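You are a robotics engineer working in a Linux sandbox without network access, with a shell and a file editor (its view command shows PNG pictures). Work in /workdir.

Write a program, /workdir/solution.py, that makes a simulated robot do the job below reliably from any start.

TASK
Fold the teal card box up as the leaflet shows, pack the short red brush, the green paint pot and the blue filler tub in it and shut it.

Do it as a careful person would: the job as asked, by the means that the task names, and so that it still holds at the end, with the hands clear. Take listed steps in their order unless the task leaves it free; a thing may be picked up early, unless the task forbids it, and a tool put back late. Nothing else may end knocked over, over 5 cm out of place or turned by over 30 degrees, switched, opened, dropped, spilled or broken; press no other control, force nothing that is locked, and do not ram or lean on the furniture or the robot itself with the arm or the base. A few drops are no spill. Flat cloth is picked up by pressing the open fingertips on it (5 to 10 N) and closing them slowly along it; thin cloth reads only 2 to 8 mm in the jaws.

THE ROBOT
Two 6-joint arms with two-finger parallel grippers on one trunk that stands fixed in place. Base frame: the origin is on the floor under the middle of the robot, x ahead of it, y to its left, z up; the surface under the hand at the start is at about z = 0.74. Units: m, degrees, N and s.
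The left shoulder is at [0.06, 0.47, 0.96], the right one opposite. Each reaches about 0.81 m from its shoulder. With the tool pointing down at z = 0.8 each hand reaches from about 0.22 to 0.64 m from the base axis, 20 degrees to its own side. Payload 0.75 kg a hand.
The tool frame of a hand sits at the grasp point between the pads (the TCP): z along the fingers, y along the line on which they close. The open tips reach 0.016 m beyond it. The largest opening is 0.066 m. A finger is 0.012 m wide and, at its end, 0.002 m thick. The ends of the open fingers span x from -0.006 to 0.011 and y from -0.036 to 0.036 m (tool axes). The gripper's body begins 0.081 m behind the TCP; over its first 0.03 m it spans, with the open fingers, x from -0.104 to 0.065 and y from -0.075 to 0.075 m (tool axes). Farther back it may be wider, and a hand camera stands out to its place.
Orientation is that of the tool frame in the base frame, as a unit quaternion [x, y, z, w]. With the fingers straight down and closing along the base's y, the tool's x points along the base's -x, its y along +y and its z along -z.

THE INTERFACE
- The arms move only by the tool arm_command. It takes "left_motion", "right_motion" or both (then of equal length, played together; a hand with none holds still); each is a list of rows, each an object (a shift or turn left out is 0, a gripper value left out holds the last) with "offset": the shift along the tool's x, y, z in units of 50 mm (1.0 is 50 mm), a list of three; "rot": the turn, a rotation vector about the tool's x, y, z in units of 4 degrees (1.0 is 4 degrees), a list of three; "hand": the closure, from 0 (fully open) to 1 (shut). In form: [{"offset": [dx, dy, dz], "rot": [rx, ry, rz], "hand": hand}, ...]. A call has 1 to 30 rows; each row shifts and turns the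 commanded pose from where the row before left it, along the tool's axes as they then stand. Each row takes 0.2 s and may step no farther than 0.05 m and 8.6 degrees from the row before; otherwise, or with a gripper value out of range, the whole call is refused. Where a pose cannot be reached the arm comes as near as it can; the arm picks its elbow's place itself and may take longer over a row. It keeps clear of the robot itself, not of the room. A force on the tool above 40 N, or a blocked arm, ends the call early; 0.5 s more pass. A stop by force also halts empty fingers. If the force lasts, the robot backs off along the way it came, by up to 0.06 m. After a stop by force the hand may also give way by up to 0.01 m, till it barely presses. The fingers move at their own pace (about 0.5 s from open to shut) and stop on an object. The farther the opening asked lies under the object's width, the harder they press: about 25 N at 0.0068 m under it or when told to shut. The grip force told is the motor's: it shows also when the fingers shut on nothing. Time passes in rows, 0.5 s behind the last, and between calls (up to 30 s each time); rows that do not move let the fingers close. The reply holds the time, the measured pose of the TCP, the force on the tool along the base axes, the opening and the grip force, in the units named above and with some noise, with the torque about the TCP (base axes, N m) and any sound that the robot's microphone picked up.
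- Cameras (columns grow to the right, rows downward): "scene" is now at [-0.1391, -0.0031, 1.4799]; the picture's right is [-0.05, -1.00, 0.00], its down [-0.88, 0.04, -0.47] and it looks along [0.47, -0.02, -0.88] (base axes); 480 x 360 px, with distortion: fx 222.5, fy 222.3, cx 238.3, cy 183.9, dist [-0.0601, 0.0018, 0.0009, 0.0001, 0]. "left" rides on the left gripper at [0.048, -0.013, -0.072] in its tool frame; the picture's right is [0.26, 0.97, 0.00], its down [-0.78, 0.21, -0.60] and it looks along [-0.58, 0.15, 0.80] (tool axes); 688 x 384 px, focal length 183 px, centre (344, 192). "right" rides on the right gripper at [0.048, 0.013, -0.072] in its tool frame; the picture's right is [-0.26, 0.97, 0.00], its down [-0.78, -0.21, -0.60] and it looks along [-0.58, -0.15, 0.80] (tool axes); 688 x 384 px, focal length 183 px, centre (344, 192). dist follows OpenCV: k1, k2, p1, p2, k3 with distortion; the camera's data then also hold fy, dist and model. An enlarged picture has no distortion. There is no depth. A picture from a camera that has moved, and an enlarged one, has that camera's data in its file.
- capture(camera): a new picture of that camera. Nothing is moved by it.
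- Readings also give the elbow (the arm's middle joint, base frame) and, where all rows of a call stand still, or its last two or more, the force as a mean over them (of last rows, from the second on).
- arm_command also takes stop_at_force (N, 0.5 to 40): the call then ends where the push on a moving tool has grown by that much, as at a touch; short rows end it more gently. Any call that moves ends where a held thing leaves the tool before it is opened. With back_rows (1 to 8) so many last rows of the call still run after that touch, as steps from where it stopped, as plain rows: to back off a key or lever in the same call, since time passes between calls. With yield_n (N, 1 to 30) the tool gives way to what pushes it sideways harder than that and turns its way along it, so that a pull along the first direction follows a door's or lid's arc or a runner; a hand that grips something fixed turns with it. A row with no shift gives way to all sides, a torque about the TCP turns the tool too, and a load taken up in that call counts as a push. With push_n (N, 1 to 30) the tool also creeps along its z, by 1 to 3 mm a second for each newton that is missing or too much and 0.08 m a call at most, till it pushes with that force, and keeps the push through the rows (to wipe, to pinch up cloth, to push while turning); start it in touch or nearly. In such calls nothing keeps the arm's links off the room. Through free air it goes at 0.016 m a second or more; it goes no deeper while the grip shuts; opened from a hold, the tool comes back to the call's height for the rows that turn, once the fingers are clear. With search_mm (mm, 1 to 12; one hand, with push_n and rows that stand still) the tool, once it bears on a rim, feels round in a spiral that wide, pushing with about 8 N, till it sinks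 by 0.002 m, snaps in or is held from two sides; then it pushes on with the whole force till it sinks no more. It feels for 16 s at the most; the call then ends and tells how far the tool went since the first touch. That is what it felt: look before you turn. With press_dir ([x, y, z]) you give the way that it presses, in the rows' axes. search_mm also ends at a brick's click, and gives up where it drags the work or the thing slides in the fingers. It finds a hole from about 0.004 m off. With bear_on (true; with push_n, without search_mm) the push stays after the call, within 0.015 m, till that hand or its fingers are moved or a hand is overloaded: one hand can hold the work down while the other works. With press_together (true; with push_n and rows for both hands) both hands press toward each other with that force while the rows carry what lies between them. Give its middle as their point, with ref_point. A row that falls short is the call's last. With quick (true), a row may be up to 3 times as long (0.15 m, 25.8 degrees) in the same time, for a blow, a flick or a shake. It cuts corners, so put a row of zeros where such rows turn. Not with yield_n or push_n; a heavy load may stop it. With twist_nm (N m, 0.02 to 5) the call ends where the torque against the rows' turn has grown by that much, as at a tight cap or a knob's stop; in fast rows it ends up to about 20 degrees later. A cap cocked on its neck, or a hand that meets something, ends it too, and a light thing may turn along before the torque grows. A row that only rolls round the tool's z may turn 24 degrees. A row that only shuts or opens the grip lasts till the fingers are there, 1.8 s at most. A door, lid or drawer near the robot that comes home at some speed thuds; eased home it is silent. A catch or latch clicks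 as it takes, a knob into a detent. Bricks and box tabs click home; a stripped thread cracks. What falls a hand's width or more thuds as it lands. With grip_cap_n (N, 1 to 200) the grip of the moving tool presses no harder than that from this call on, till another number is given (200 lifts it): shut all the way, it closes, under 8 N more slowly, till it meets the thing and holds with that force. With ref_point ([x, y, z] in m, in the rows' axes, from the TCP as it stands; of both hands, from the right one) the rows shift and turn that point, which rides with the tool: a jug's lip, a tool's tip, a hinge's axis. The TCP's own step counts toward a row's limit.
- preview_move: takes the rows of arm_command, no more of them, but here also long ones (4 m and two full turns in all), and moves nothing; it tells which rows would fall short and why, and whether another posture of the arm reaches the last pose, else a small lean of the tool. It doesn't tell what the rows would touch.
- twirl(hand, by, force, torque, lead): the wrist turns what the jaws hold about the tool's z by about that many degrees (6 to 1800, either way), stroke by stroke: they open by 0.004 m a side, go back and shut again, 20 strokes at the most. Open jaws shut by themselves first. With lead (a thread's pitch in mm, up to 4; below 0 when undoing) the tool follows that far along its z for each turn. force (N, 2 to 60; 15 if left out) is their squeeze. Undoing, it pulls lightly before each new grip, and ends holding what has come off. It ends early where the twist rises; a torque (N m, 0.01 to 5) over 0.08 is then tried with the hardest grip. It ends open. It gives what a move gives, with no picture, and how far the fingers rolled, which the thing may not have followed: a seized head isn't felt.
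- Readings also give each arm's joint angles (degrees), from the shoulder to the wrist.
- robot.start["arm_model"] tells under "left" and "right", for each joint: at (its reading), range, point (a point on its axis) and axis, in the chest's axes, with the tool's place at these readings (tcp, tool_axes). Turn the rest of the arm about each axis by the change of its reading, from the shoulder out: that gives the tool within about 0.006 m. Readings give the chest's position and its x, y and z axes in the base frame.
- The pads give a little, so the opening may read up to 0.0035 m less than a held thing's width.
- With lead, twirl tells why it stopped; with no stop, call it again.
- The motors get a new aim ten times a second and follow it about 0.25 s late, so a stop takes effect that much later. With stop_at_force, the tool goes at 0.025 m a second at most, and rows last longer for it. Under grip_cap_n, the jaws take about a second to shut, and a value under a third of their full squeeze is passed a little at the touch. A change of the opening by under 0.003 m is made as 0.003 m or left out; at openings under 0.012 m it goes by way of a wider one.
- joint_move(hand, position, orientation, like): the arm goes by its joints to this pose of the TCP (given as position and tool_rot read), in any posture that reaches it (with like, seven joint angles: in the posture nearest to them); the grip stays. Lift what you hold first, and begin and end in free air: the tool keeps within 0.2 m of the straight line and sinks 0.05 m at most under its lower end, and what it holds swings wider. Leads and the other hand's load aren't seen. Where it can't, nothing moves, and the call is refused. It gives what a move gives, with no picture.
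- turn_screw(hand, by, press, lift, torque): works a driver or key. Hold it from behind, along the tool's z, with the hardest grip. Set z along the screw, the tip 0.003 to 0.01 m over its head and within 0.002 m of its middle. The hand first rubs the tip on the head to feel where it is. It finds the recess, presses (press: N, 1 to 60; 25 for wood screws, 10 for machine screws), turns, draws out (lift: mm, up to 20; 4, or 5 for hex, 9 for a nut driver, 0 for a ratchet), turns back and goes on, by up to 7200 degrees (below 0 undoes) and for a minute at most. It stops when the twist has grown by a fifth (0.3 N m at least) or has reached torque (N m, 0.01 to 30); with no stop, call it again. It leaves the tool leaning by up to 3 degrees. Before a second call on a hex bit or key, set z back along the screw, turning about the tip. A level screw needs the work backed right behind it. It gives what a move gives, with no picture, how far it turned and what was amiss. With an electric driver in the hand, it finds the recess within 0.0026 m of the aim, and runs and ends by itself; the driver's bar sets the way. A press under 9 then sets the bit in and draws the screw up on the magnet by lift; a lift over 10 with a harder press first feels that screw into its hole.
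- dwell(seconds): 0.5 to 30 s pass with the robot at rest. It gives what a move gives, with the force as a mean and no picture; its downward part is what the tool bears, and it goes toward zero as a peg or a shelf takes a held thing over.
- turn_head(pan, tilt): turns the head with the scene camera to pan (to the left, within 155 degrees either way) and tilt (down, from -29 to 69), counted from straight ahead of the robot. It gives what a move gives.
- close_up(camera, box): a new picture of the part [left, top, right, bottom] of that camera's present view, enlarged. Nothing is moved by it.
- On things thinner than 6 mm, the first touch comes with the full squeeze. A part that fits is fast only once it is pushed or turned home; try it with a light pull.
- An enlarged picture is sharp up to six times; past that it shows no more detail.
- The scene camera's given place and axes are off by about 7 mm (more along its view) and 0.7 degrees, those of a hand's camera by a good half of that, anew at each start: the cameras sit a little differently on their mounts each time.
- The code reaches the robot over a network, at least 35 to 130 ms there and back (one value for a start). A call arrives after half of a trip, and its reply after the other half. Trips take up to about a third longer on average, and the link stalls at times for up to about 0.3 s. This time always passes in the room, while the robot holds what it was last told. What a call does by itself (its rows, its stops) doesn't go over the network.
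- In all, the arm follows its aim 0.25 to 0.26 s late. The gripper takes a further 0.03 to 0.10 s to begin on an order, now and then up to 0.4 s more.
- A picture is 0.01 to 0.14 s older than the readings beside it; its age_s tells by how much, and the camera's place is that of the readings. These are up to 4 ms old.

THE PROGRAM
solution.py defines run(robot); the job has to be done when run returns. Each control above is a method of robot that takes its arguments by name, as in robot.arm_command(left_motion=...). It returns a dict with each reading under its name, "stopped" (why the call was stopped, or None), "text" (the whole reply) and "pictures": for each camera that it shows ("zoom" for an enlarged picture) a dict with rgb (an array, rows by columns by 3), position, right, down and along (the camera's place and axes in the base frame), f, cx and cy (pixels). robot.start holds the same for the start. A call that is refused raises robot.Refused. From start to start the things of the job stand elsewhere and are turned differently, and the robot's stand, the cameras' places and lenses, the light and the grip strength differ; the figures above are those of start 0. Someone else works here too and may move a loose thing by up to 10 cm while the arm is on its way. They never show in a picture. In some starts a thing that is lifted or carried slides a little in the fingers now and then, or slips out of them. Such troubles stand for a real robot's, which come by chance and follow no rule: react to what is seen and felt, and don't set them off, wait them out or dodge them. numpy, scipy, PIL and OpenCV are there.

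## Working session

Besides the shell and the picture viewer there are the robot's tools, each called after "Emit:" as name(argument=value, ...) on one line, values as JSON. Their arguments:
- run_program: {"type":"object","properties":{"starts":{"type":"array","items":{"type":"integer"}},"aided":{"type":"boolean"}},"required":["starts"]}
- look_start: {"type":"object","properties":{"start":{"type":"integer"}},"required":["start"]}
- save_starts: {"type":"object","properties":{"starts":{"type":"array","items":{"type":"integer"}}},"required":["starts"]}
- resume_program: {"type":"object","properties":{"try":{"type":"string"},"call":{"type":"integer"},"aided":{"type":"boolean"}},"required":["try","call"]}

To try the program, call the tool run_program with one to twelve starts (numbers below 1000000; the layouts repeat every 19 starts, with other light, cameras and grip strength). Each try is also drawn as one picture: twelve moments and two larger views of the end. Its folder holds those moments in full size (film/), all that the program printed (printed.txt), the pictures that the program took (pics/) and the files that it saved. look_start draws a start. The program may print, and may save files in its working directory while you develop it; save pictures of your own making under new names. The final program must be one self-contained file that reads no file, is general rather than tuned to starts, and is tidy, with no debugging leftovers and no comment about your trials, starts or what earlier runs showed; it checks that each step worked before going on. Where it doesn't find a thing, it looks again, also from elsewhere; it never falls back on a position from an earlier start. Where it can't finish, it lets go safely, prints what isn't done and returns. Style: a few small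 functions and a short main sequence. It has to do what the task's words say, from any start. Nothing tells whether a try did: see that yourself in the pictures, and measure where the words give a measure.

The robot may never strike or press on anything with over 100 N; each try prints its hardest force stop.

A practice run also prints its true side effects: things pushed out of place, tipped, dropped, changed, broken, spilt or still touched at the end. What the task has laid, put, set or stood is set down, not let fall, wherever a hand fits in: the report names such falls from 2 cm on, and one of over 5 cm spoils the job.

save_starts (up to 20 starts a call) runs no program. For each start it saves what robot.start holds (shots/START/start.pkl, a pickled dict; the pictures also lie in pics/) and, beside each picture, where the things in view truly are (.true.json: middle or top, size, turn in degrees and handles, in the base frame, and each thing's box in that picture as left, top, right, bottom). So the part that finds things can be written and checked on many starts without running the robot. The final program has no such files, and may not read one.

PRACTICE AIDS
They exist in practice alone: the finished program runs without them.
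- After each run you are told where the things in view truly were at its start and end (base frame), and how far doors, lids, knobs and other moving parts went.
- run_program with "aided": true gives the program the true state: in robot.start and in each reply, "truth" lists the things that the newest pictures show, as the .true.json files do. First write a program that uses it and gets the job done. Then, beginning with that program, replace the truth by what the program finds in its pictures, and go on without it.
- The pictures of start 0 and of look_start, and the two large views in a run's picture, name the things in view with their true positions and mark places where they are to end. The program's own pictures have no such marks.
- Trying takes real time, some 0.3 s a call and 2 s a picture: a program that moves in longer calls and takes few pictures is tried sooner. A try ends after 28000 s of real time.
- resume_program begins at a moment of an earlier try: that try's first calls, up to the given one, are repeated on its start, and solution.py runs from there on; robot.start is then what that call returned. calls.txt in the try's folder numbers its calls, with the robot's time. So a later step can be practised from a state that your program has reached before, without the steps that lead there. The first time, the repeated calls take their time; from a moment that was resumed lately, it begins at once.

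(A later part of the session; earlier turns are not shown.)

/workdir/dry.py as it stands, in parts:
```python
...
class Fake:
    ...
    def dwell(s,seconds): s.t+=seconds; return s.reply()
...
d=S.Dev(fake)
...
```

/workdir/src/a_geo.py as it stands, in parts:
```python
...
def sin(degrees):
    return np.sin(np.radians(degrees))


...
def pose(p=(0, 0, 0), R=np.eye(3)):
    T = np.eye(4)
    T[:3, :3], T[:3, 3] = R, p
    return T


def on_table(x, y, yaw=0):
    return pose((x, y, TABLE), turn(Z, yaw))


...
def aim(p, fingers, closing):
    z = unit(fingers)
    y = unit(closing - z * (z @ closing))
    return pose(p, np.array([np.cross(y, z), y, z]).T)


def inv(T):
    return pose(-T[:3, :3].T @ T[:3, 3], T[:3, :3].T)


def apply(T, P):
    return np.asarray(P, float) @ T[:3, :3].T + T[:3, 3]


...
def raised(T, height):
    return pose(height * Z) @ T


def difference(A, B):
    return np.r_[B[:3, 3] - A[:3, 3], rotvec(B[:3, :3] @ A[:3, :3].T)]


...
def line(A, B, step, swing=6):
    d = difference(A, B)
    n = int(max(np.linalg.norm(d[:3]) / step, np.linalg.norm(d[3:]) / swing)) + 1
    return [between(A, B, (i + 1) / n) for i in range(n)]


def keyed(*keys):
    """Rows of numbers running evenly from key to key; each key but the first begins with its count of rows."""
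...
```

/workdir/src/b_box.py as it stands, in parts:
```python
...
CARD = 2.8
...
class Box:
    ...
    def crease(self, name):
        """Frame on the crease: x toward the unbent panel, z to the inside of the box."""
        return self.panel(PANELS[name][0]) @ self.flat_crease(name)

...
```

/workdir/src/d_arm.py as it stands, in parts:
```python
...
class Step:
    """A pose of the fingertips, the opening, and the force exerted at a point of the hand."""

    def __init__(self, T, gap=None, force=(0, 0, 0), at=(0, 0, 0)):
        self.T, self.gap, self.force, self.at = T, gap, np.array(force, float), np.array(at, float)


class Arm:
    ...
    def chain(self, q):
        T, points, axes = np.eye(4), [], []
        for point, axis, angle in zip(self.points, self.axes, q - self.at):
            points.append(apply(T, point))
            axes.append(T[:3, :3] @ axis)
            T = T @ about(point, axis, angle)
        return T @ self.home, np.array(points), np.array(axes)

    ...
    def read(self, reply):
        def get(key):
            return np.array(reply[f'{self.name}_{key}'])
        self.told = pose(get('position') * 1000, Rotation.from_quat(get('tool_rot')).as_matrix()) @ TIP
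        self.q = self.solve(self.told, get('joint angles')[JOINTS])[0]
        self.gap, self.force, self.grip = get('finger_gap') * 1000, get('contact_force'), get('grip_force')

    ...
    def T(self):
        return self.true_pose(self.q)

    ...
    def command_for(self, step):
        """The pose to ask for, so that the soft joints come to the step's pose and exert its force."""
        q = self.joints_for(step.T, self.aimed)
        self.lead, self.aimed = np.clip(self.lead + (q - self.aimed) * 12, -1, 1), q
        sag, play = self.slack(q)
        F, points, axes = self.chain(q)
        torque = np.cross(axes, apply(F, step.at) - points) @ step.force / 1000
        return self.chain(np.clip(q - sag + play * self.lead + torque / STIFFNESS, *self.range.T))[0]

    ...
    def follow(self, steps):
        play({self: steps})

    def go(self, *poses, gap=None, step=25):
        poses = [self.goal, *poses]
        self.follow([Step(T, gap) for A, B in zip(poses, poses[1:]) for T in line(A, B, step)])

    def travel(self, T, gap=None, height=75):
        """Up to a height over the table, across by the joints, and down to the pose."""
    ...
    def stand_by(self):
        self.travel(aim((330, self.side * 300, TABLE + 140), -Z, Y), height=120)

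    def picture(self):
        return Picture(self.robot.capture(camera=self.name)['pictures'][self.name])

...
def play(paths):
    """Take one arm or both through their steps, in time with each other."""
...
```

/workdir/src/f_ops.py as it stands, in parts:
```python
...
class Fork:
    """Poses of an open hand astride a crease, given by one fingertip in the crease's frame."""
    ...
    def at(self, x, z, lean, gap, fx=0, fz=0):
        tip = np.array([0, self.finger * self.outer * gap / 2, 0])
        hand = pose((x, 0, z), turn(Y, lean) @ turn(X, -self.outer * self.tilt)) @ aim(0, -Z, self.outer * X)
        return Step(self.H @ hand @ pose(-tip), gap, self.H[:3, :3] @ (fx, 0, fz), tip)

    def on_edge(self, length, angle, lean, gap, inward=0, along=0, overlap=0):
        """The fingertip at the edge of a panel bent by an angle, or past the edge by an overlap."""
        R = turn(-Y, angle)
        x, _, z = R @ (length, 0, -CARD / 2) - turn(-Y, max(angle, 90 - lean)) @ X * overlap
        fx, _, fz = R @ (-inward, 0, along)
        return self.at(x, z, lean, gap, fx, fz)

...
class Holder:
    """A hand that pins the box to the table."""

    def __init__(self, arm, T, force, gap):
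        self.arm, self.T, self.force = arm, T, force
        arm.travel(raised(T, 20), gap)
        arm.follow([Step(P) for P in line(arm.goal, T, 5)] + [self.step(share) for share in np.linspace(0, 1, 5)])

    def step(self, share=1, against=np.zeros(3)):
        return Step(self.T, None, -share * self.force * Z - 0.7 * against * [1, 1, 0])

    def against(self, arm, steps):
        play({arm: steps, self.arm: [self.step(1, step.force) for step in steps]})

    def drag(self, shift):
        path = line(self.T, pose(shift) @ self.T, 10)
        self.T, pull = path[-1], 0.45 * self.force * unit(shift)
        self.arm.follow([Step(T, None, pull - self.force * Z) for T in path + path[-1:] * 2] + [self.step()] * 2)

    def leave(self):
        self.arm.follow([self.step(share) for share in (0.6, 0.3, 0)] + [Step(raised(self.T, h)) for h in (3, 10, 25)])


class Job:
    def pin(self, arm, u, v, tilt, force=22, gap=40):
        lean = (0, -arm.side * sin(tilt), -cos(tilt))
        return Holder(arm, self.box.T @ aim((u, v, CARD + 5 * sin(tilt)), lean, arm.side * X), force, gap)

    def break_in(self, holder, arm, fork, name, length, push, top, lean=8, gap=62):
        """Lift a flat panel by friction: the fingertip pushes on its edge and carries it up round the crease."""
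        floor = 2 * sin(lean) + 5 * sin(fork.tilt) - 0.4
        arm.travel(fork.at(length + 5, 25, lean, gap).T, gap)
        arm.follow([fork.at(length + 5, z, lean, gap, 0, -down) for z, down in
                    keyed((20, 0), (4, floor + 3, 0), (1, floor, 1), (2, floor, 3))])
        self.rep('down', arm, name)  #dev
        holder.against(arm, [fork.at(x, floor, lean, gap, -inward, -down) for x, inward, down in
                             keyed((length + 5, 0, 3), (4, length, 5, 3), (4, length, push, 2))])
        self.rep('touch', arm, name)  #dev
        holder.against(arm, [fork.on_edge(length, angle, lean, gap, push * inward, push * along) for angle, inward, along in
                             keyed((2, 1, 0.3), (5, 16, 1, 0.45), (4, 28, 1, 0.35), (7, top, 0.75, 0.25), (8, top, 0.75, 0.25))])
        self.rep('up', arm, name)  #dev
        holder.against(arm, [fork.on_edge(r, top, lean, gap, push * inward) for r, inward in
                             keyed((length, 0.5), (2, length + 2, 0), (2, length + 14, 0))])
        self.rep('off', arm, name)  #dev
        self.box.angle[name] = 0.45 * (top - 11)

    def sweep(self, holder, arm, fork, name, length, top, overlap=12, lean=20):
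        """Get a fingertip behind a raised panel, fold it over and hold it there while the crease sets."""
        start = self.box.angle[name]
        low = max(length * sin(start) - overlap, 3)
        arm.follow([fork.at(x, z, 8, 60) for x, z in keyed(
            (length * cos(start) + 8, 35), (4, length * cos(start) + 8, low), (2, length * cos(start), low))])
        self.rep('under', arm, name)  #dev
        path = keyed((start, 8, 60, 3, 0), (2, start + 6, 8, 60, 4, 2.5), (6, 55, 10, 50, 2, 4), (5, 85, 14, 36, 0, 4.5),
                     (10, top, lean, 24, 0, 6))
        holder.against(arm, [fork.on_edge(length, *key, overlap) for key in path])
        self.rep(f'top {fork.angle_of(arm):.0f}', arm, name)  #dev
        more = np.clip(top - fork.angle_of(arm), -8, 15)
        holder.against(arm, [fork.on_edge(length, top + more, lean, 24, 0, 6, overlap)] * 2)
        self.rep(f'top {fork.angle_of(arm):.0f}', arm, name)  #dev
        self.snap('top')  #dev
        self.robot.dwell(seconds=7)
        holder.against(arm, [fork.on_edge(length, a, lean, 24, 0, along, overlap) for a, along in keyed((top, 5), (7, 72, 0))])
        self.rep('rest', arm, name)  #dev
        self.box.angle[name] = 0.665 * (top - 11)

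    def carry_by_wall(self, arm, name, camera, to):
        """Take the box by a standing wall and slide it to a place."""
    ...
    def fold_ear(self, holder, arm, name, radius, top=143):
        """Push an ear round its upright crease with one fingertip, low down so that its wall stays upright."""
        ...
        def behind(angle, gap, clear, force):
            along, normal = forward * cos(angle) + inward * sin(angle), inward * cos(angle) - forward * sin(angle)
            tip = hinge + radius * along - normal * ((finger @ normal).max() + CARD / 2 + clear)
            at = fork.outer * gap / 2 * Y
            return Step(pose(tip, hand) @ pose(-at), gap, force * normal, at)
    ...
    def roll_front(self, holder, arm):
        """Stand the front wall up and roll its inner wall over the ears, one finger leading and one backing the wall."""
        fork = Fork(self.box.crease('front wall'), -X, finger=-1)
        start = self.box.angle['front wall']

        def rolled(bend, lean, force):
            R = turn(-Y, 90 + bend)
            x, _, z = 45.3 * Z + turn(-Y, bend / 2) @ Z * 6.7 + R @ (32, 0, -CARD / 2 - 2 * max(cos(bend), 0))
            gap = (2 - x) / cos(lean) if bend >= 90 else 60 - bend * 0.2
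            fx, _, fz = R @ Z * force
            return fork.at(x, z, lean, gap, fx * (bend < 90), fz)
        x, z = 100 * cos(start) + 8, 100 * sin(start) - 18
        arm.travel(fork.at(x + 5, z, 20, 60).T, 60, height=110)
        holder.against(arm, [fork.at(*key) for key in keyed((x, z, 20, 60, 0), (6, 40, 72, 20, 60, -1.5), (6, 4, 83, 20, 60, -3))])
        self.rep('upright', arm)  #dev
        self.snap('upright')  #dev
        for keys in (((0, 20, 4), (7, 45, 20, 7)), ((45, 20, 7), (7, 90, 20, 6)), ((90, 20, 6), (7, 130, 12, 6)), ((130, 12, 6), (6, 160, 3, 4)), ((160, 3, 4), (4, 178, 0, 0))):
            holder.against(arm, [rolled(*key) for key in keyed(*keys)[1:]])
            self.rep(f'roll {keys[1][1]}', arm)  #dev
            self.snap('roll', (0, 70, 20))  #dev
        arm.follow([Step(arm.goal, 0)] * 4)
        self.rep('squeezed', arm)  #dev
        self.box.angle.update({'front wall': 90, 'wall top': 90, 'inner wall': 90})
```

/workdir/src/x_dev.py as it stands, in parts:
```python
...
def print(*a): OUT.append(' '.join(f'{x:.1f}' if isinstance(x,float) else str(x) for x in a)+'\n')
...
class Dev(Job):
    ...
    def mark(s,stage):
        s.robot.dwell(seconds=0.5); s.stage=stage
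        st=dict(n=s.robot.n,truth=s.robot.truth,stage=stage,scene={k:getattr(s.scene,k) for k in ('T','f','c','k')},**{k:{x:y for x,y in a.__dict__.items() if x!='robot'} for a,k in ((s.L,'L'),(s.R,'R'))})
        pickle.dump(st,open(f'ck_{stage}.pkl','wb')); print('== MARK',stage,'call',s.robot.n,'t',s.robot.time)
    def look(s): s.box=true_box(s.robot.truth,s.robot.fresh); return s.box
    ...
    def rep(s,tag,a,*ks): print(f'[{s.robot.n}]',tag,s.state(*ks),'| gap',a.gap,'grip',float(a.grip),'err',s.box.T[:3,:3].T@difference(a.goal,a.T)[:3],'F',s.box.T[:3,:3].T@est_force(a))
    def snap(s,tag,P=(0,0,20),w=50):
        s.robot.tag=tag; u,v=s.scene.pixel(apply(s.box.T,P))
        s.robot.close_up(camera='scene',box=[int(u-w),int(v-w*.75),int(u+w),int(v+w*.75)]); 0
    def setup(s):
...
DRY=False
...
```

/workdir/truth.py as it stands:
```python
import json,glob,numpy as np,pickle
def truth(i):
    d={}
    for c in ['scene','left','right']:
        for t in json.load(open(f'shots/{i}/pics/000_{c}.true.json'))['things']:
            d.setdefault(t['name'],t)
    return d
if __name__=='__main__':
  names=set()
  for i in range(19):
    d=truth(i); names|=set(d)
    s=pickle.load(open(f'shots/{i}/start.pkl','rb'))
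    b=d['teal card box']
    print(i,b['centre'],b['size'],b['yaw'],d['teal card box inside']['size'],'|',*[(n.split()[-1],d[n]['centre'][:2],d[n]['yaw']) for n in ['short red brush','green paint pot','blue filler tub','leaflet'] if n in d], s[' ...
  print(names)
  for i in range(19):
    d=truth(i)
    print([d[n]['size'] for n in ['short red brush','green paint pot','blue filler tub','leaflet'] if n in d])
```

View /workdir/pics/m.png

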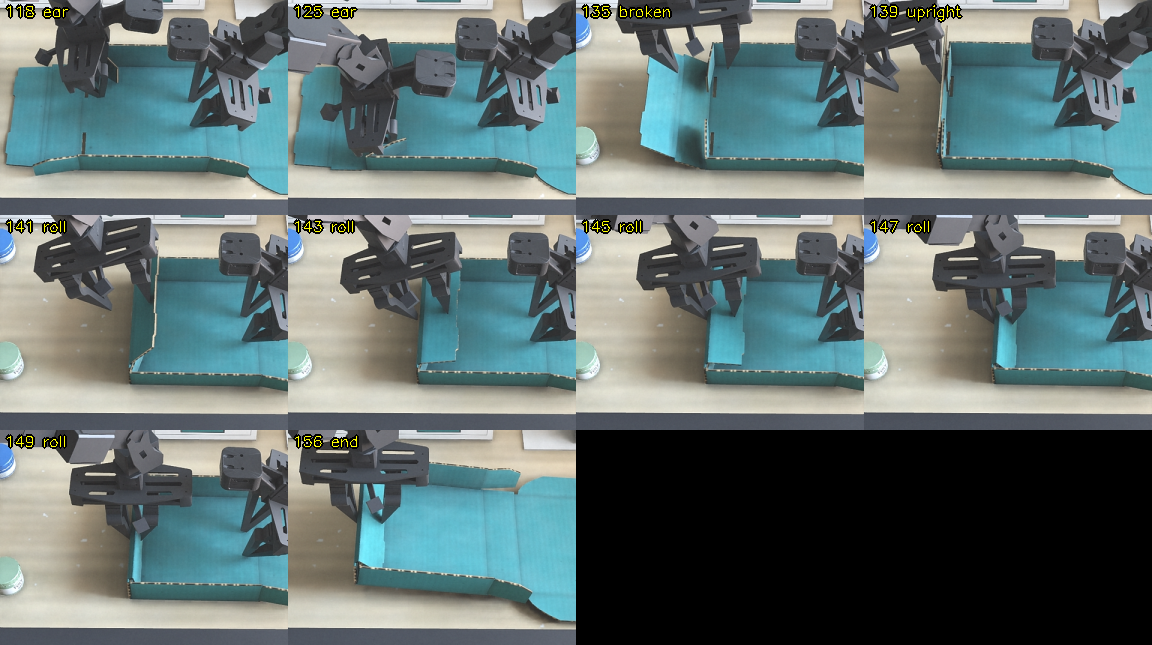

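```bash
cd /workdir && python3 - <<'E'
s=open('src/d_arm.py').read()
s=s.replace('''    """A pose of the fingertips, the opening, and the force exerted at a point of the hand."""

    def __init__(self, T, gap=None, force=(0, 0, 0), at=(0, 0, 0)):
        self.T, self.gap, self.force, self.at = T, gap, np.array(force, float), np.array(at, float)
''','''    """A pose of the fingertips, the opening, the force exerted at a point of the hand, and a twist (N mm)."""

    def __init__(self, T, gap=None, force=(0, 0, 0), at=(0, 0, 0), twist=(0, 0, 0)):
        self.T, self.gap = T, gap
        self.force, self.at, self.twist = np.array([force, at, twist], float)
''')
s=s.replace("torque = np.cross(axes, apply(F, step.at) - points) @ step.force / 1000","torque = (np.cross(axes, apply(F, step.at) - points) @ step.force + axes @ step.twist) / 1000")
open('src/d_arm.py','w').write(s)
s=open('src/f_ops.py').read()
s=s.replace('''    def step(self, share=1, against=np.zeros(3)):
        return Step(self.T, None, -share * self.force * Z - 0.7 * against * [1, 1, 0])

    def against(self, arm, steps):
        play({arm: steps, self.arm: [self.step(1, step.force) for step in steps]})
''','''    def step(self, share=1):
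        return Step(self.T, None, -share * self.force * Z)

    def against(self, arm, steps):
        """Hold against the other hand's sideways push while it takes its steps."""
        def counter(step):
            push = -0.7 * step.force * [1, 1, 0]
            lever = (apply(step.T, step.at) - self.T[:3, 3]) * [1, 1, 0]
            return Step(self.T, None, push - self.force * Z, twist=np.cross(lever, push))
        play({arm: steps, self.arm: [counter(step) for step in steps]})
''')
s=s.replace("self.robot.dwell(seconds=7)\n        holder.against(arm, [fork.on_edge(length, a, lean","self.robot.dwell(seconds=10)\n        holder.against(arm, [fork.on_edge(length, a, lean").replace("keyed((top, 5), (7, 72, 0))","keyed((top, 5), (7, 80, 0))")
s=s.replace("(10, top, lean, 24, 0, 6))","(10, top, lean, 24, 0, 8))").replace("top + more, lean, 24, 0, 6, overlap","top + more, lean, 24, 0, 8, overlap")
s=s.replace("R @ (32, 0, -CARD / 2 - 2","R @ (20 + max(bend - 90, 0) / 9, 0, -CARD / 2 - 2").replace("(6, 40, 72, 20, 60, -1.5), (6, 4, 83, 20, 60, -3)","(6, 36, 62, 20, 60, -1.5), (6, 4, 72, 20, 60, -3)")
s=s.replace("((0, 20, 4), (7, 45, 20, 7)), ((45, 20, 7), (7, 90, 20, 6)), ((90, 20, 6), (7, 130, 12, 6))","((0, 20, 5), (7, 45, 20, 9)), ((45, 20, 9), (7, 90, 20, 8)), ((90, 20, 8), (7, 130, 12, 8))").replace("((130, 12, 6), (6, 160, 3, 4))","((130, 12, 8), (6, 160, 3, 5))")
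open('src/f_ops.py','w').write(s)
E
cat > exp/f6.py <<'E'
def wall(d,name,u,v,hold):
    L,R=d.L,d.R
    d.look(); h=d.pin(L,u,hold,33,gap=58); d.look(); d.rep('pinned',L,'-')
    fork=lambda tilt=8:Fork(d.look().crease(name)@pose((0,v*(1 if 'far' in name else -1),0)),-Y,tilt)
    d.break_in(h,R,fork(),name,45.2,15,58); d.snap('broken'); R.picture()
    d.sweep(h,R,fork(16 if 'far' in name else 8),name,45.2,151); R.picture(); R.go(raised(R.goal,40)); h.leave(); L.stand_by()
def experiment(d):
    L,R=d.L,d.R
    if DRY: d.setup(); d.box.T=on_table(337,-27,8)
    h=d.pin(R,0,-40,20,12,50); h.drag(on_table(322,-70)[:3,3]-d.look().T[:3,3]); h.leave(); R.stand_by(); d.rep('dragged',R,'-')
    if DRY: d.box.T=on_table(322,-70,8)
    wall(d,'far side',-15,-60,-5); d.look(); d.carry_by_wall(R,'far side',-Y,on_table(380,-70,-6)); R.stand_by()
    wall(d,'near side',25,0,55); d.look(); d.carry_by_wall(R,'near side',-Y,on_table(355,-25,0)); d.mark('sides')
    d.look(); h=d.pin(R,0,-66,28,20); d.rep('pinned',R)
    for n in ('far front ear','near front ear'): d.look(); d.fold_ear(h,L,n,46)
    d.break_in(h,L,Fork(d.look().crease('front wall'),-X),'front wall',97,8,75); d.rep('broken',L); d.look(); d.mark('front')
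    d.roll_front(h,L); L.follow([Step(L.goal,30)]*4); d.rep('open',L); L.follow([Step(L.goal,60)]*3); L.go(raised(L.goal,50)); h.leave(); R.stand_by(); d.snap('end'); d.mark('rolled')
E
./mk f6 && ./dry.py 0; ls runs/018_start0/*.pkl; grep MARK runs/018_start0/out.txt
```

```text
  !! right travel:375/setup:688 J5=20 q [ 47.  18. 117.  42.  20.  60.]
  !! right travel:375/setup:688 J5=20 q [48. 44. 68. 18. 83. 23.]
[0. 0. 0. 0. 0. 0. 0. 0. 0. 0. 0. 0.]
[0. 0. 0. 0. 0. 0. 0. 0. 0. 0. 0. 0.]
  !! left break_in:527/wall:711 hands=25 q [ 62.  47.  83.  31.  22. -46.]
  !! left break_in:530/wall:711 hands=25 q [ 62.  47.  83.  31.  22. -46.]
  !! right carry_by_wall:564 maxx=58 q [ 44.  55.  53.  -0.  71. -40.]
  !! right go:365/carry_by_wall:565 maxx=58 q [ 44.  52.  51.  -0.  77. -40.]
  !! right break_in:521/wall:711 platform=7 q [ 65.  34. 101.  -9.  34. -13.]
  !! left break_in:524/wall:711 platform=7 q [ 46.  52.  72.  40.  40. -78.]
  !! right sweep:539/wall:712 platform=7 q [ 64.  34. 101.  -8.  35. -14.]
  !! left sweep:544/wall:712 hands=28 q [ 46.  52.  72.  40.  40. -78.]
  !! left sweep:547/wall:712 hands=29 q [ 46.  52.  72.  40.  40. -78.]
  !! left sweep:551/wall:712 hands=29 q [ 46.  52.  72.  40.  40. -78.]
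== mark sides t 183.6
  !! left fold_ear:586 hands=14 q [ 48.  47.  74.  17.  51. -51.]
  !! left fold_ear:591 hands=14 q [ 45.  42.  86.  19.  46. -57.]
  !! left fold_ear:586 hands=14 q [ 57.  38.  93.   8.  34. -40.]
  !! left fold_ear:591 hands=14 q [ 54.  33. 104.  12.  29. -46.]
== mark front t 245.3
== mark rolled t 273.6
 time 274
runs/018_start0/ck_square.pkl
runs/018_start0/log.pkl
== MARK square call 56 t 126.2
```

```bash
cd /workdir && ./mk f6 018 square
```

```text
018_start0 call 56
```

Emit:
resume_program(try="018_start0", call=56, aided=true)

```text
start 0: the program ran to its end; ended at 292 s after 63 calls; force stops 0; side effects: kit box is still touched; picture: runs/024_start0/film.png
truly, at the start (base frame, m): teal card box middle [0.324, -0.05, 0.741], turned -160.0 degrees; short red brush middle [0.38, 0.311, 0.748], turned -38.0 degrees; teal card box inside top [0.325, -0.051, 0.743], turned -160.0 degrees; green paint pot middle [0.413, 0.16, 0.757], turned 0.0 degrees; blue filler tub middle [0.491, 0.271, 0.754], turned 42.0 degrees; teal card box left front ear middle [0.388, 0.093, 0.742], turned to -0.0 degrees (shut 90.0, open 0.0); teal card box inner wall middle [0.269, 0.101, 0.742], turned to -0.0 degrees (shut 90.0, open 0.0); teal card box wall top middle [0.278, 0.077, 0.742], turned to -0.0 degrees (shut 90.0, open 0.0); teal card box right side middle [0.222, -0.087, 0.741], turned to 0.0 degrees (shut 90.0, open 0.0); leaflet middle [0.644, 0.089, 0.873], turned -90.0 degrees; teal card box front wall middle [0.287, 0.053, 0.742], turned to 0.0 degrees (shut 90.0, open 0.0); teal card box back wall middle [0.362, -0.152, 0.741], turned to 0.0 degrees (shut 90.0, open 0.0); teal card box right front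 ear middle [0.183, 0.018, 0.742], turned to 0.0 degrees (shut 90.0, open 0.0); teal card box right back ear middle [0.259, -0.189, 0.741], turned to 0.0 degrees (shut 90.0, open 0.0); teal card box left side middle [0.427, -0.012, 0.741], turned to 0.0 degrees (shut 90.0, open 0.0); teal card box left back ear middle [0.464, -0.114, 0.742], turned to 0.0 degrees (shut 90.0, open 0.0)
truly, at the end (base frame, m): teal card box middle [0.356, -0.023, 0.741], turned 180.0 degrees; short red brush middle [0.38, 0.311, 0.748], turned -38.0 degrees; teal card box inside top [0.356, -0.025, 0.743], turned 180.0 degrees; green paint pot middle [0.289, 0.228, 0.757], turned 0.0 degrees; blue filler tub middle [0.491, 0.271, 0.754], turned 42.0 degrees; teal card box right front ear middle [0.252, 0.083, 0.764], turned to -39.7 degrees (shut 90.0, open 0.0); teal card box back wall middle [0.355, -0.132, 0.741], turned to 0.2 degrees (shut 90.0, open 0.0); teal card box left back ear middle [0.459, -0.126, 0.763], turned to -41.4 degrees (shut 90.0, open 0.0); teal card box right side middle [0.269, -0.022, 0.764], turned to 90.1 degrees (shut 90.0, open 0.0); teal card box right back ear middle [0.252, -0.125, 0.764], turned to -39.8 degrees (shut 90.0, open 0.0); teal card box front wall middle [0.356, 0.086, 0.742], turned to 0.1 degrees (shut 90.0, open 0.0); teal card box left side middle [0.443, -0.024, 0.764], turned to 86.7 degrees (shut 90.0, open 0.0); teal card box wall top middle [0.357, 0.112, 0.742], turned to 0.0 degrees (shut 90.0, open 0.0); teal card box inner wall middle [0.357, 0.138, 0.742], turned to -0.0 degrees (shut 90.0, open 0.0); teal card box lid middle [0.354, -0.236, 0.742], turned to -0.1 degrees (shut 90.0, open 0.0); teal card box left front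 ear middle [0.416, 0.061, 0.766], turned to 87.9 degrees (shut 90.0, open 0.0)
truly, parts that move: teal card box left front ear turns from 90 (shut) to 0 (open) degrees: -0 at the start, -75 to 148.8 on the way, 87.9 at the end; teal card box inner wall turns from 90 (shut) to 0 (open) degrees: -0 at the start, -0 to -0 on the way, -0 at the end; teal card box wall top turns from 90 (shut) to 0 (open) degrees: -0 at the start, -0 to -0 on the way, 0 at the end; teal card box right side turns from 90 (shut) to 0 (open) degrees: 0 at the start, 0 to 158.4 on the way, 90.1 at the end; teal card box front wall turns from 90 (shut) to 0 (open) degrees: 0 at the start, 0 to 0.2 on the way, 0.1 at the end; teal card box back wall turns from 90 (shut) to 0 (open) degrees: 0 at the start, -0.2 to 0.2 on the way, 0.2 at the end; teal card box right front ear turns from 90 (shut) to 0 (open) degrees: 0 at the start, -71.3 to 0.3 on the way, -39.7 at the end; teal card box right back ear turns from 90 (shut) to 0 (open) degrees: 0 at the start, -71.3 to 0.5 on the way, -39.8 at the end
```

```bash
cd /workdir; ./o; ./v last 4 0.6 z
```

```text
[61] dragged box [323.2 -70.    0.3] [-0.   0.   9.8]  | gap 50.0 grip 0.1 err [-0.9 -1.3 -0.5] F [ 2.   1.3 -1.3]
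[63] pinned box [323.2 -70.6   0.1] [0.1 0.  9.7]  | gap 57.4 grip 0.0 err [-0.3 -1.9  1.2] F [ -0.1   1.  -21.8]
[65] down box [323.2 -70.6   0.1] [0.1 0.  9.7] fS=0 | gap 61.9 grip 0.0 err [-1.4  0.5 -0. ] F [-2.  -1.8  1.2]
[66] touch box [323.2 -70.6   0.1] [0.1 0.  9.7] fS=0 | gap 65.0 grip 7.0 err [-2.9  1.6  0.6] F [-16.7  -2.3  -0.2]
[67] up box [323.  -70.7   0. ] [0.1 0.1 9.7] fS=58 | gap 63.5 grip 3.8 err [-1.9  1.2  1.4] F [-10.1  -1.2  -7. ]
[68] off box [322.9 -70.8   0. ] [0.1 0.1 9.6] fS=28 | gap 61.9 grip 0.0 err [0.8 0.4 4.1] F [ 1.3  1.2 -1.7]
[71] under box [322.9 -70.8   0. ] [0.1 0.1 9.6] fS=28 | gap 59.0 grip 0.0 err [-1.3  0.8 -0.6] F [ 0.4 -0.2 -0.9]
[72] top 139 box [322.8 -71.1   0.1] [0.1 0.1 9.4] fS=141 | gap 24.7 grip 0.0 err [3.9 0.4 5.5] F [ -1.3   3.  -10.7]
[73] top 142 box [322.8 -71.    0. ] [0.2 0.1 9.4] fS=145 | gap 24.1 grip 0.1 err [ 5.9  0.5 10. ] F [-3.   0.8 -9. ]
[76] rest box [322.8 -70.9   0.2] [0.1 0.1 9.4] fS=95 | gap 24.8 grip 0.1 err [ 0.2 -1.4  0.9] F [ 4.6  4.  -6.7]
[82] gripped box [318.7 -72.    0.1] [0.1 0.1 9.5] fS=91 | gap 2.0 grip 25.1 err [-2.6  2.4 -1.1] F [-0.9 -1.1  2.7]
[87] pinned box [378.3 -73.7  -0. ] [ 0.1  0.1 -6.2]  | gap 57.8 grip 0.0 err [ 0.4 -1.7  1.9] F [ -0.    0.2 -19.8]
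[89] down box [378.3 -73.7   0.1] [ 0.1  0.  -6.2] nS=0 | gap 61.7 grip 0.0 err [-2.6 -0.3 -0.3] F [-0.1 -2.2 -0.1]
[90] touch box [378.4 -73.7   0.1] [ 0.1  0.1 -6.1] nS=0 | gap 65.2 grip 8.2 err [ 3.1 -1.6  0. ] F [15.5  4.7 -8.5]
[91] up box [381.5 -73.7   0.1] [ 0.1  0.1 -4.4] nS=10 | gap 61.9 grip 0.1 err [ 30.1 -16.1  -4. ] F [-1.3 -0.4  1.9]
[92] off box [381.5 -73.7   0.1] [ 0.1  0.1 -4.4] nS=10 | gap 61.9 grip 0.0 err [ 0.  -1.3 -0.8] F [0.5 0.1 2. ]
[95] under box [381.5 -73.7   0.1] [ 0.1  0.  -4.4] nS=10 | gap 59.2 grip 0.8 err [ 0.4 -0.1  0.4] F [ 1.6  2.7 -2.7]
[96] top 143 box [382.  -73.6   0. ] [ 0.  -0.1 -4.3] nS=143 | gap 25.0 grip 0.3 err [0.5 3.  6.3] F [  6.1   3.3 -15.5]
[97] top 149 box [382.  -73.5   0. ] [ 0.  -0.1 -4.3] nS=149 | gap 25.0 grip 0.9 err [1.1 2.9 7.6] F [  7.5   7.5 -20.1]
[100] rest box [382.  -73.4   0.1] [ 0.1 -0.  -4.3] nS=94 | gap 24.8 grip 0.1 err [-0.8 -0.2 -0.3] F [ 1.6  3.1 -5.9]
[106] gripped box [381.7 -73.7   0.1] [ 0.1 -0.1 -4.2] nS=91 | gap 2.0 grip 25.1 err [-2.4 -2.7 -1.6] F [-0.6 -3.6  7.7]
== MARK sides call 109 t 263.5
[111] pinned box [355.6 -23.1   0.1] [ 0.  -0.  -0.5] fS=90 fF=-41 fB=-42 nS=90 nF=-40 nB=-40 | gap 40.1 grip 0.0 err [3.1 0.1 1.2] F [ -2.5  -2.3 -16.8]
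[113] 40 box [355.6 -23.1   0.1] [ 0.1 -0.  -0.5] fS=90 fF=44 | gap 43.9 grip 0.4 err [-0.4 -1.9 -0.9] F [-1.3  0.7 -1.9]
[114] top box [355.6 -23.1   0.1] [ 0.1 -0.  -0.5] fS=89 fF=149 | gap 22.9 grip 0.1 err [3.4 1.9 1.2] F [ 1.2 -2.4 -1.3]
[116] held box [355.6 -23.1   0.1] [ 0.1  0.  -0.5] fS=89 fF=149 | gap 22.9 grip 0.1 err [3.4 1.9 1.2] F [ 1.2 -2.4 -1.3]
[118] rest box [355.6 -23.2   0.2] [ 0.1 -0.  -0.5] fS=87 fF=88 | gap 23.0 grip 0.1 err [ 1.   1.6 -1.8] F [-2.3  1.9  5.4]
TEXT 119 left hand out of reach, approached as far as the arm can: row 9 (row 9: the arm would meet the robot's body; short by 0.011 m and 0.0 degrees)
    try: experiment(d)
         ~~~~~~~~~~^^^
  File "solution.py", line 721, in experiment
    for n in ('far front ear','near front ear'): d.look(); d.fold_ear(h,L,n,46)
                                                           ~~~~~~~~~~^^^^^^^^^^
  File "solution.py", line 583, in fold_ear
    arm.travel(behind(start, 62, 8, 0).T, 62)
    ~~~~~~~~~~^^^^^^^^^^^^^^^^^^^^^^^^^^^^^^^
  File "solution.py", line 375, in travel
    self.follow([Step(P) for P in line(A, up, 20)] + [Step(P, gap) for P in across + line(over, T, 20)])
    ~~~~~~~~~~~^^^^^^^^^^^^^^^^^^^^^^^^^^^^^^^^^^^^^^^^^^^^^^^^^^^^^^^^^^^^^^^^^^^^^^^^^^^^^^^^^^^^^^^^^
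  File "solution.py", line 361, in follow
    play({self: steps})
    ~~~~^^^^^^^^^^^^^^^
  File "solution.py", line 455, in play
    raise Trouble(f'a move fell short: {reply["stopped"] or "out of reach"}')
<run_path>.Trouble: a move fell short: out of reach

runs/024_start0 8
```

```bash
cd /workdir && python3 - <<'E'
s=open('src/f_ops.py').read()
s=s.replace("lean, 24, 0, 8))","lean, 24, 0, 6))").replace("top + more, lean, 24, 0, 8, overlap","top + more, lean, 24, 0, 6, overlap")
s=s.replace("tip = hinge + radius * along - normal","tip = hinge + min(radius, radius + 0.47 * angle) * along - normal")
s=s.replace("""        start = self.box.angle[name]
        arm.travel(behind(start, 62, 8, 0).T, 62)
        arm.follow([behind(*key) for key in keyed((start, 62, 8, 0), (2, start, 62, 0, 0.5), (6, 40, 44, 0, 1.2))])
""","""        arm.travel(behind(-55, 62, 2, 0).T, 62)
        arm.follow([behind(*key) for key in keyed((-55, 62, 2, 0), (5, -10, 62, 0, 0.5), (6, 40, 44, 0, 1.2))])
""")
open('src/f_ops.py','w').write(s)
E
cat > exp/f7.py <<'E'
def experiment(d):
    L,R=d.L,d.R
    if DRY: d.setup(); d.box.T=on_table(355,-25,0); d.box.angle.update({'far side':90,'near side':90})
    d.look(); h=d.pin(R,0,-66,28,20); d.rep('pinned',R)
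    print('offset L',difference(L.goal,L.command),'R',difference(R.goal,R.chain(R.aimed)[0]))
    for n in ('far front ear','near front ear'): d.look(); d.fold_ear(h,L,n,46); print('offset L',difference(L.goal,L.command))
    d.break_in(h,L,Fork(d.look().crease('front wall'),-X),'front wall',97,8,75); d.rep('broken',L); d.look(); d.mark('front')
    d.roll_front(h,L); L.follow([Step(L.goal,30)]*4); d.rep('open',L); L.follow([Step(L.goal,60)]*3); L.go(raised(L.goal,50)); h.leave(); R.stand_by(); d.snap('end'); d.mark('rolled')
E
./mk f7 && ./dry.py 0; ./mk f7 024 sides
```

```text
  !! right travel:375/setup:687 J5=20 q [ 47.  18. 117.  42.  20.  60.]
  !! right travel:375/setup:687 J5=20 q [48. 44. 68. 18. 83. 23.]
[0. 0. 0. 0. 0. 0. 0. 0. 0. 0. 0. 0.]
[0. 0. 0. 0. 0. 0. 0. 0. 0. 0. 0. 0.]
offset L [ 3.2  1.1  6.7 -0.6 -1.3 -0.1] R [0. 0. 0. 0. 0. 0.]
  !! left fold_ear:585 hands=14 q [ 48.  47.  74.  17.  51. -51.]
  !! left fold_ear:590 hands=14 q [ 45.  42.  86.  19.  46. -57.]
offset L [ 9.9 -5.  22.  -1.8 -1.9  0.6]
  !! left fold_ear:585 hands=14 q [ 57.  38.  93.   8.  34. -40.]
  !! left fold_ear:590 hands=14 q [ 54.  33. 104.  12.  29. -46.]
offset L [ 8.9 -6.7 19.  -2.  -1.6  0.5]
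== mark front t 108.5
== mark rolled t 136.8
 time 137
024_start0 call 109
```

```bash
cd /workdir && python3 - <<'E'
s=open('src/f_ops.py').read()
s=s.replace('''    def __init__(self, arm, T, force, gap):
        self.arm, self.T, self.force = arm, T, force
        arm.travel(raised(T, 20), gap)
        arm.follow([Step(P) for P in line(arm.goal, T, 5)] + [self.step(share) for share in np.linspace(0, 1, 5)])
''','''    def __init__(self, arm, T, force):
        self.arm, self.T, self.force = arm, T, force
        arm.follow([Step(P) for P in line(arm.goal, T, 5)] + [self.step(share) for share in np.linspace(0, 1, 5)])
''')
s=s.replace('''        return Holder(arm, self.box.T @ aim((u, v, CARD + 5 * sin(tilt)), lean, arm.side * X), force, gap)
''','''        T = self.box.T @ aim((u, v, CARD + 5 * sin(tilt)), lean, arm.side * X)
        arm.travel(raised(T, 20), gap)
        return Holder(arm, T, force)

    def grip_front(self, arm):
        T = self.box.T @ aim((0, 83.2, 20), -Z, Y)
        arm.travel(raised(T, 42), 40)
        arm.follow([Step(P) for P in line(arm.goal, T, 10)] + [Step(T, 0)] * 3)
        return Holder(arm, T, 8)

    def let_go(self, holder):
        arm = holder.arm
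        arm.follow([holder.step(0.5), holder.step(0)] + [Step(holder.T, 40)] * 3 + [Step(raised(holder.T, h)) for h in (10, 25, 45)])

    def slide(self, holder, to):
        T = to @ inv(self.box.T) @ holder.T
        holder.arm.follow([holder.step(0)] + [Step(P) for P in line(holder.T, T, 12, 3)] + [Step(T)] * 2)
        holder.T, self.box.T = T, to
''')
a=s.index('    def break_in'); b=s.index("        holder.against(arm, [fork.on_edge(length, angle, lean, gap, push * inward, push * along)")
s=s[:a]+'''    def engage(self, holder, arm, fork, name, length, push, lean=8, gap=62, clear=5):
        """Set a fingertip on the table beside a flat panel and push it against the panel's edge."""
        floor = 2 * sin(lean) + 5 * sin(fork.tilt) - 0.4
        arm.travel(fork.at(length + clear, 25, lean, gap).T, gap)
        arm.follow([fork.at(length + clear, z, lean, gap, 0, -down) for z, down in
                    keyed((20, 0), (4, floor + 3, 0), (1, floor, 1), (2, floor, 3))])
        self.rep('down', arm, name)  #dev
        holder.against(arm, [fork.at(x, floor, lean, gap, -inward, -down) for x, inward, down in
                             keyed((length + clear, 0, 3), (4, length, 5, 3), (4, length, push, 2))])
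        self.rep('touch', arm, name)  #dev

    def raise_lid(self, holder, arm, length=210):
        fork = Fork(self.box.crease('back wall'), -X)
        self.engage(holder, arm, fork, 'back wall', length, 8, clear=30)
        for keys in (((0.5, 8, 1, 0), (12, 16, 7, 1.5, 0), (6, 28, 4, 1, 0)), ((28, 4, 1, 0), (10, 50, 0, 1, 20), (14, 90, 0, 1.2, 25))):
            holder.against(arm, [fork.on_edge(length, angle, 8, 62, *rest) for angle, *rest in keyed(*keys)])
            self.rep('lid', arm)  #dev
            self.snap('lid', (0, -120, 80), 80)  #dev
        self.robot.dwell(seconds=6)
        self.rep('held', arm)  #dev
        holder.against(arm, [fork.on_edge(length, angle, 8, 62, 0, along, 25) for angle, along in keyed((90, 1), (12, 42, 0))])
        arm.go(raised(arm.goal, 70))
        self.rep('rest', arm)  #dev
        self.box.angle['back wall'] = 52

    def break_in(self, holder, arm, fork, name, length, push, top, lean=8, gap=62):
        """Lift a flat panel by friction: the fingertip pushes on its edge and carries it up round the crease."""
        self.engage(holder, arm, fork, name, length, push)
'''+s[b:]
s=s.replace("def sweep(self, holder, arm, fork, name, length, top, overlap=12, lean=20):","def sweep(self, holder, arm, fork, name, length, top, overlap=12, lean=20, hold=10):").replace("self.robot.dwell(seconds=10)","self.robot.dwell(seconds=hold)")
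s=s.replace("keyed((top, 5), (7, 80, 0))","keyed((top, 5), (7, 0.55 * top, 0))")
open('src/f_ops.py','w').write(s)
E
cat > exp/f8.py <<'E'
def wing(d,h,name,tilt):
    R=d.R
    fork=lambda tilt:Fork(d.look().crease(name)@pose((0,-50*(1 if 'far' in name else -1),0)),-Y,tilt)
    d.break_in(h,R,fork(8),name,36.7,15,58)
    d.sweep(h,R,fork(tilt),name,36.7,150,10); R.go(raised(R.goal,40))
def back(d,h):
    L,R=d.L,d.R
    for n in ('far back ear','near back ear'): d.look(); d.fold_ear(h,R,n,40)
    d.look(); d.slide(h,on_table(340,85)); d.let_go(h); R.stand_by(); d.snap('ears'); d.rep('slid',L); d.mark('backears')
    d.look(); h=d.pin(L,-10,-208,30,gap=58); wing(d,h,'far wing',16)
    h.force=12; h.drag(on_table(372,85)[:3,3]-d.look().T[:3,3]); h.leave()
    if DRY: d.box.T=on_table(372,85)
    d.look(); h=d.pin(L,15,-208,30,gap=58); wing(d,h,'near wing',8); h.leave(); R.stand_by(); d.rep('wings',L); d.snap('wings',(0,-200,20)); d.mark('wings')
def experiment(d):
    L,R=d.L,d.R
    if DRY: d.setup(); d.box.T=on_table(355,-25,0); d.box.angle.update({'far side':90,'near side':90})
    d.look(); h=d.pin(R,0,-66,28,20); d.rep('pinned',R)
    for n in ('far front ear','near front ear'): d.look(); d.fold_ear(h,L,n,46); print('offset L',difference(L.goal,L.command))
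    d.break_in(h,L,Fork(d.look().crease('front wall'),-X),'front wall',97,8,75); d.rep('broken',L); d.look(); d.mark('front')
    d.roll_front(h,L); L.follow([Step(L.goal,30)]*4); d.rep('open',L); L.follow([Step(L.goal,60)]*3); L.go(raised(L.goal,50)); h.leave(); R.stand_by(); d.snap('end'); d.mark('rolled')
    if d.look().angle['wall top']<80: return
    back(d,d.grip_front(L))
    if DRY:
        h=d.pin(L,13,-185,24,gap=58); fork=Fork(d.look().crease('flap'),-X)
        d.break_in(h,R,fork,'flap',36.5,15,58); d.sweep(h,R,fork,'flap',36.5,155,10); R.go(raised(R.goal,40)); h.leave()
        h=d.grip_front(L); d.raise_lid(h,R)
E
./mk f8 && ./dry.py 0
```

```text
  !! right travel:375/setup:721 J5=20 q [ 47.  18. 117.  42.  20.  60.]
  !! right travel:375/setup:721 J5=20 q [48. 44. 68. 18. 83. 23.]
[0. 0. 0. 0. 0. 0. 0. 0. 0. 0. 0. 0.]
[0. 0. 0. 0. 0. 0. 0. 0. 0. 0. 0. 0.]
  !! left fold_ear:619 hands=14 q [ 48.  47.  74.  17.  51. -51.]
  !! left fold_ear:624 hands=14 q [ 45.  42.  86.  19.  46. -57.]
offset L [ 9.9 -5.  22.  -1.8 -1.9  0.6]
  !! left fold_ear:619 hands=14 q [ 57.  38.  93.   8.  34. -40.]
  !! left fold_ear:624 hands=14 q [ 54.  33. 104.  12.  29. -46.]
offset L [ 8.9 -6.7 19.  -2.  -1.6  0.5]
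== mark front t 108.5
== mark rolled t 136.8
  !! right fold_ear:619/back:747 hands=13 q [ 44.  41.  87.  19.  46. -58.]
  !! right fold_ear:624/back:747 hands=13 q [ 40.  38.  95.  21.  43. -64.]
  !! right fold_ear:619/back:747 hands=13 q [ 54.  32. 106.  12.  28. -47.]
  !! right fold_ear:624/back:747 hands=13 q [ 50.  28. 114.  16.  25. -54.]
== mark backears t 192.8
  !! right travel:375/engage:536/break_in:560 hands=22 q [ 33.  39.  86.  13.  58. -63.]
  !! right engage:537/break_in:560/wing:743 hands=27 q [ 33.  42.  86.  13.  55. -64.]
  !! left engage:540/break_in:560/wing:743 hands=26 q [ 61.  59.  57.  22.  40. -43.]
  !! left break_in:561/wing:743/back:749 hands=15 q [ 61.  59.  57.  22.  40. -43.]
  !! left break_in:564/wing:743/back:749 hands=14 q [ 61.  59.  57.  22.  40. -43.]
  !! left sweep:578/wing:744/back:749 hands=30 q [ 61.  59.  57.  22.  40. -43.]
  !! left drag:505/back:750 hands=26 q [ 58.  63.  48.  22.  45. -44.]
  !! left leave:508/back:750 hands=26 q [ 58.  60.  49.  21.  47. -43.]
  !! left travel:375/pin:515/back:752 hands=26 reach=14 q [ 56.  65.  40.  21.  51. -44.]
  !! left __init__:489/pin:516/back:752 hands=20 reach=14 q [ 56.  67.  39.  21.  50. -44.]
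  !! right travel:375/engage:536/break_in:560 hands=2 q [ 54.  18. 126.  -4.  25. -32.]
  !! left engage:540/break_in:560/wing:743 hands=29 reach=14 q [ 56.  67.  39.  21.  50. -44.]
  !! left break_in:561/wing:743/back:752 hands=15 reach=14 q [ 56.  67.  39.  21.  50. -44.]
  !! left break_in:564/wing:743/back:752 hands=15 reach=14 q [ 56.  67.  39.  21.  50. -44.]
  !! right sweep:573/wing:744/back:752 hands=29 q [ 53.  22. 125.  -5.  21. -33.]
  !! left sweep:578/wing:744/back:752 hands=17 reach=14 J5=17 q [ 56.  67.  39.  21.  50. -44.]
  !! left sweep:581/wing:744/back:752 hands=18 reach=14 J5=17 q [ 56.  67.  39.  21.  50. -44.]
  !! left sweep:585/wing:744/back:752 hands=18 reach=14 J5=17 q [ 56.  67.  39.  21.  50. -44.]
  !! left leave:508/back:752 reach=14 q [ 56.  65.  40.  21.  52. -43.]
== mark wings t 290.6
  !! left travel:375/pin:515 reach=14 q [ 56.  63.  42.  16.  55. -41.]
  !! left __init__:489/pin:516 reach=18 q [ 56.  65.  42.  16.  54. -41.]
  !! right travel:375/engage:536/break_in:560 hands=14 q [ 35.  25. 112.  11.  38.  27.]
  !! right engage:537/break_in:560 hands=16 q [ 35.  29. 113.  12.  34.  25.]
  !! left engage:540/break_in:560 hands=23 reach=18 q [ 56.  65.  42.  16.  54. -41.]
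  !! left break_in:561 hands=4 reach=18 q [ 56.  65.  42.  16.  54. -41.]
  !! left break_in:564 hands=4 reach=18 q [ 56.  65.  42.  16.  54. -41.]
  !! right sweep:573 hands=16 q [ 36.  29. 112.  11.  35.  27.]
  !! left sweep:578 hands=4 reach=18 q [ 56.  65.  42.  16.  54. -41.]
  !! left sweep:581 hands=4 reach=18 q [ 56.  65.  42.  16.  54. -41.]
  !! left sweep:585 hands=4 reach=18 q [ 56.  65.  42.  16.  54. -41.]
  !! right go:365 hands=19 q [ 32.  19. 115.  28.  38.  11.]
  !! left leave:508 hands=18 reach=18 q [ 56.  63.  42.  16.  56. -41.]
  !! left travel:375/grip_front:520 hands=21 reach=16 q [44. 28. 98.  0. 54. 44.]
  !! left raise_lid:548 reach=8 q [44. 33. 99.  0. 48. 44.]
  !! left raise_lid:553 reach=8 q [44. 33. 99.  0. 48. 44.]
 time 370
```

```bash
cd /workdir && sed -i 's/d.pin(L,-10,-208,30,gap=58)/d.pin(L,0,-198,31,gap=58)/; s/d.pin(L,15,-208,30,gap=58)/d.pin(L,13,-198,31,gap=58)/; s/d.pin(L,13,-185,24,gap=58)/d.pin(L,13,-178,30,gap=58)/; s/wing(d,h,.far wing.,16)/wing(d,h,"far wing",16); R.stand_by()/' exp/f8.py && ./mk f8 && ./dry.py 0 | sed -n '/backears/,$p'; ./mk f8 024 sides
```

```text
== mark backears t 192.8
  !! right travel:375/engage:536/break_in:560 hands=26 q [ 33.  39.  86.  13.  58. -63.]
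  !! right engage:537/break_in:560/wing:743 hands=29 q [ 33.  42.  86.  13.  55. -64.]
  !! left engage:540/break_in:560/wing:743 hands=28 q [ 59.  58.  60.  25.  38. -47.]
  !! left break_in:561/wing:743/back:749 hands=27 q [ 59.  58.  60.  25.  38. -47.]
  !! left break_in:564/wing:743/back:749 hands=26 q [ 59.  58.  60.  25.  38. -47.]
  !! left break_in:561/wing:743/back:752 hands=28 q [ 56.  64.  48.  24.  45. -48.]
  !! left break_in:564/wing:743/back:752 hands=27 q [ 56.  64.  48.  24.  45. -48.]
  !! left sweep:578/wing:744/back:752 hands=28 J5=17 q [ 56.  64.  48.  24.  45. -48.]
  !! left sweep:581/wing:744/back:752 hands=29 J5=17 q [ 56.  64.  48.  24.  45. -48.]
  !! left sweep:585/wing:744/back:752 hands=29 J5=17 q [ 56.  64.  48.  24.  45. -48.]
== mark wings t 297.7
  !! left __init__:489/pin:516 body-box=9near back ear q [ 55.  60.  55.  25.  43. -51.]
  !! left engage:540/break_in:560 body-box=9near back ear q [ 55.  60.  55.  25.  43. -51.]
  !! left break_in:561 hands=18 body-box=9near back ear q [ 55.  60.  55.  25.  43. -51.]
  !! left break_in:564 hands=18 body-box=9near back ear q [ 55.  60.  55.  25.  43. -51.]
  !! left sweep:578 hands=21 body-box=9near back ear q [ 55.  60.  55.  25.  43. -51.]
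  !! left sweep:581 hands=23 body-box=9near back ear q [ 55.  60.  55.  25.  43. -51.]
  !! left sweep:585 hands=23 body-box=9near back ear q [ 55.  60.  55.  25.  43. -51.]
  !! left leave:508 body-box=9near back ear q [ 55.  57.  55.  24.  45. -49.]
  !! left raise_lid:548 reach=8 q [44. 33. 99.  0. 48. 44.]
  !! left raise_lid:553 reach=8 q [44. 33. 99.  0. 48. 44.]
 time 377
024_start0 call 109
```

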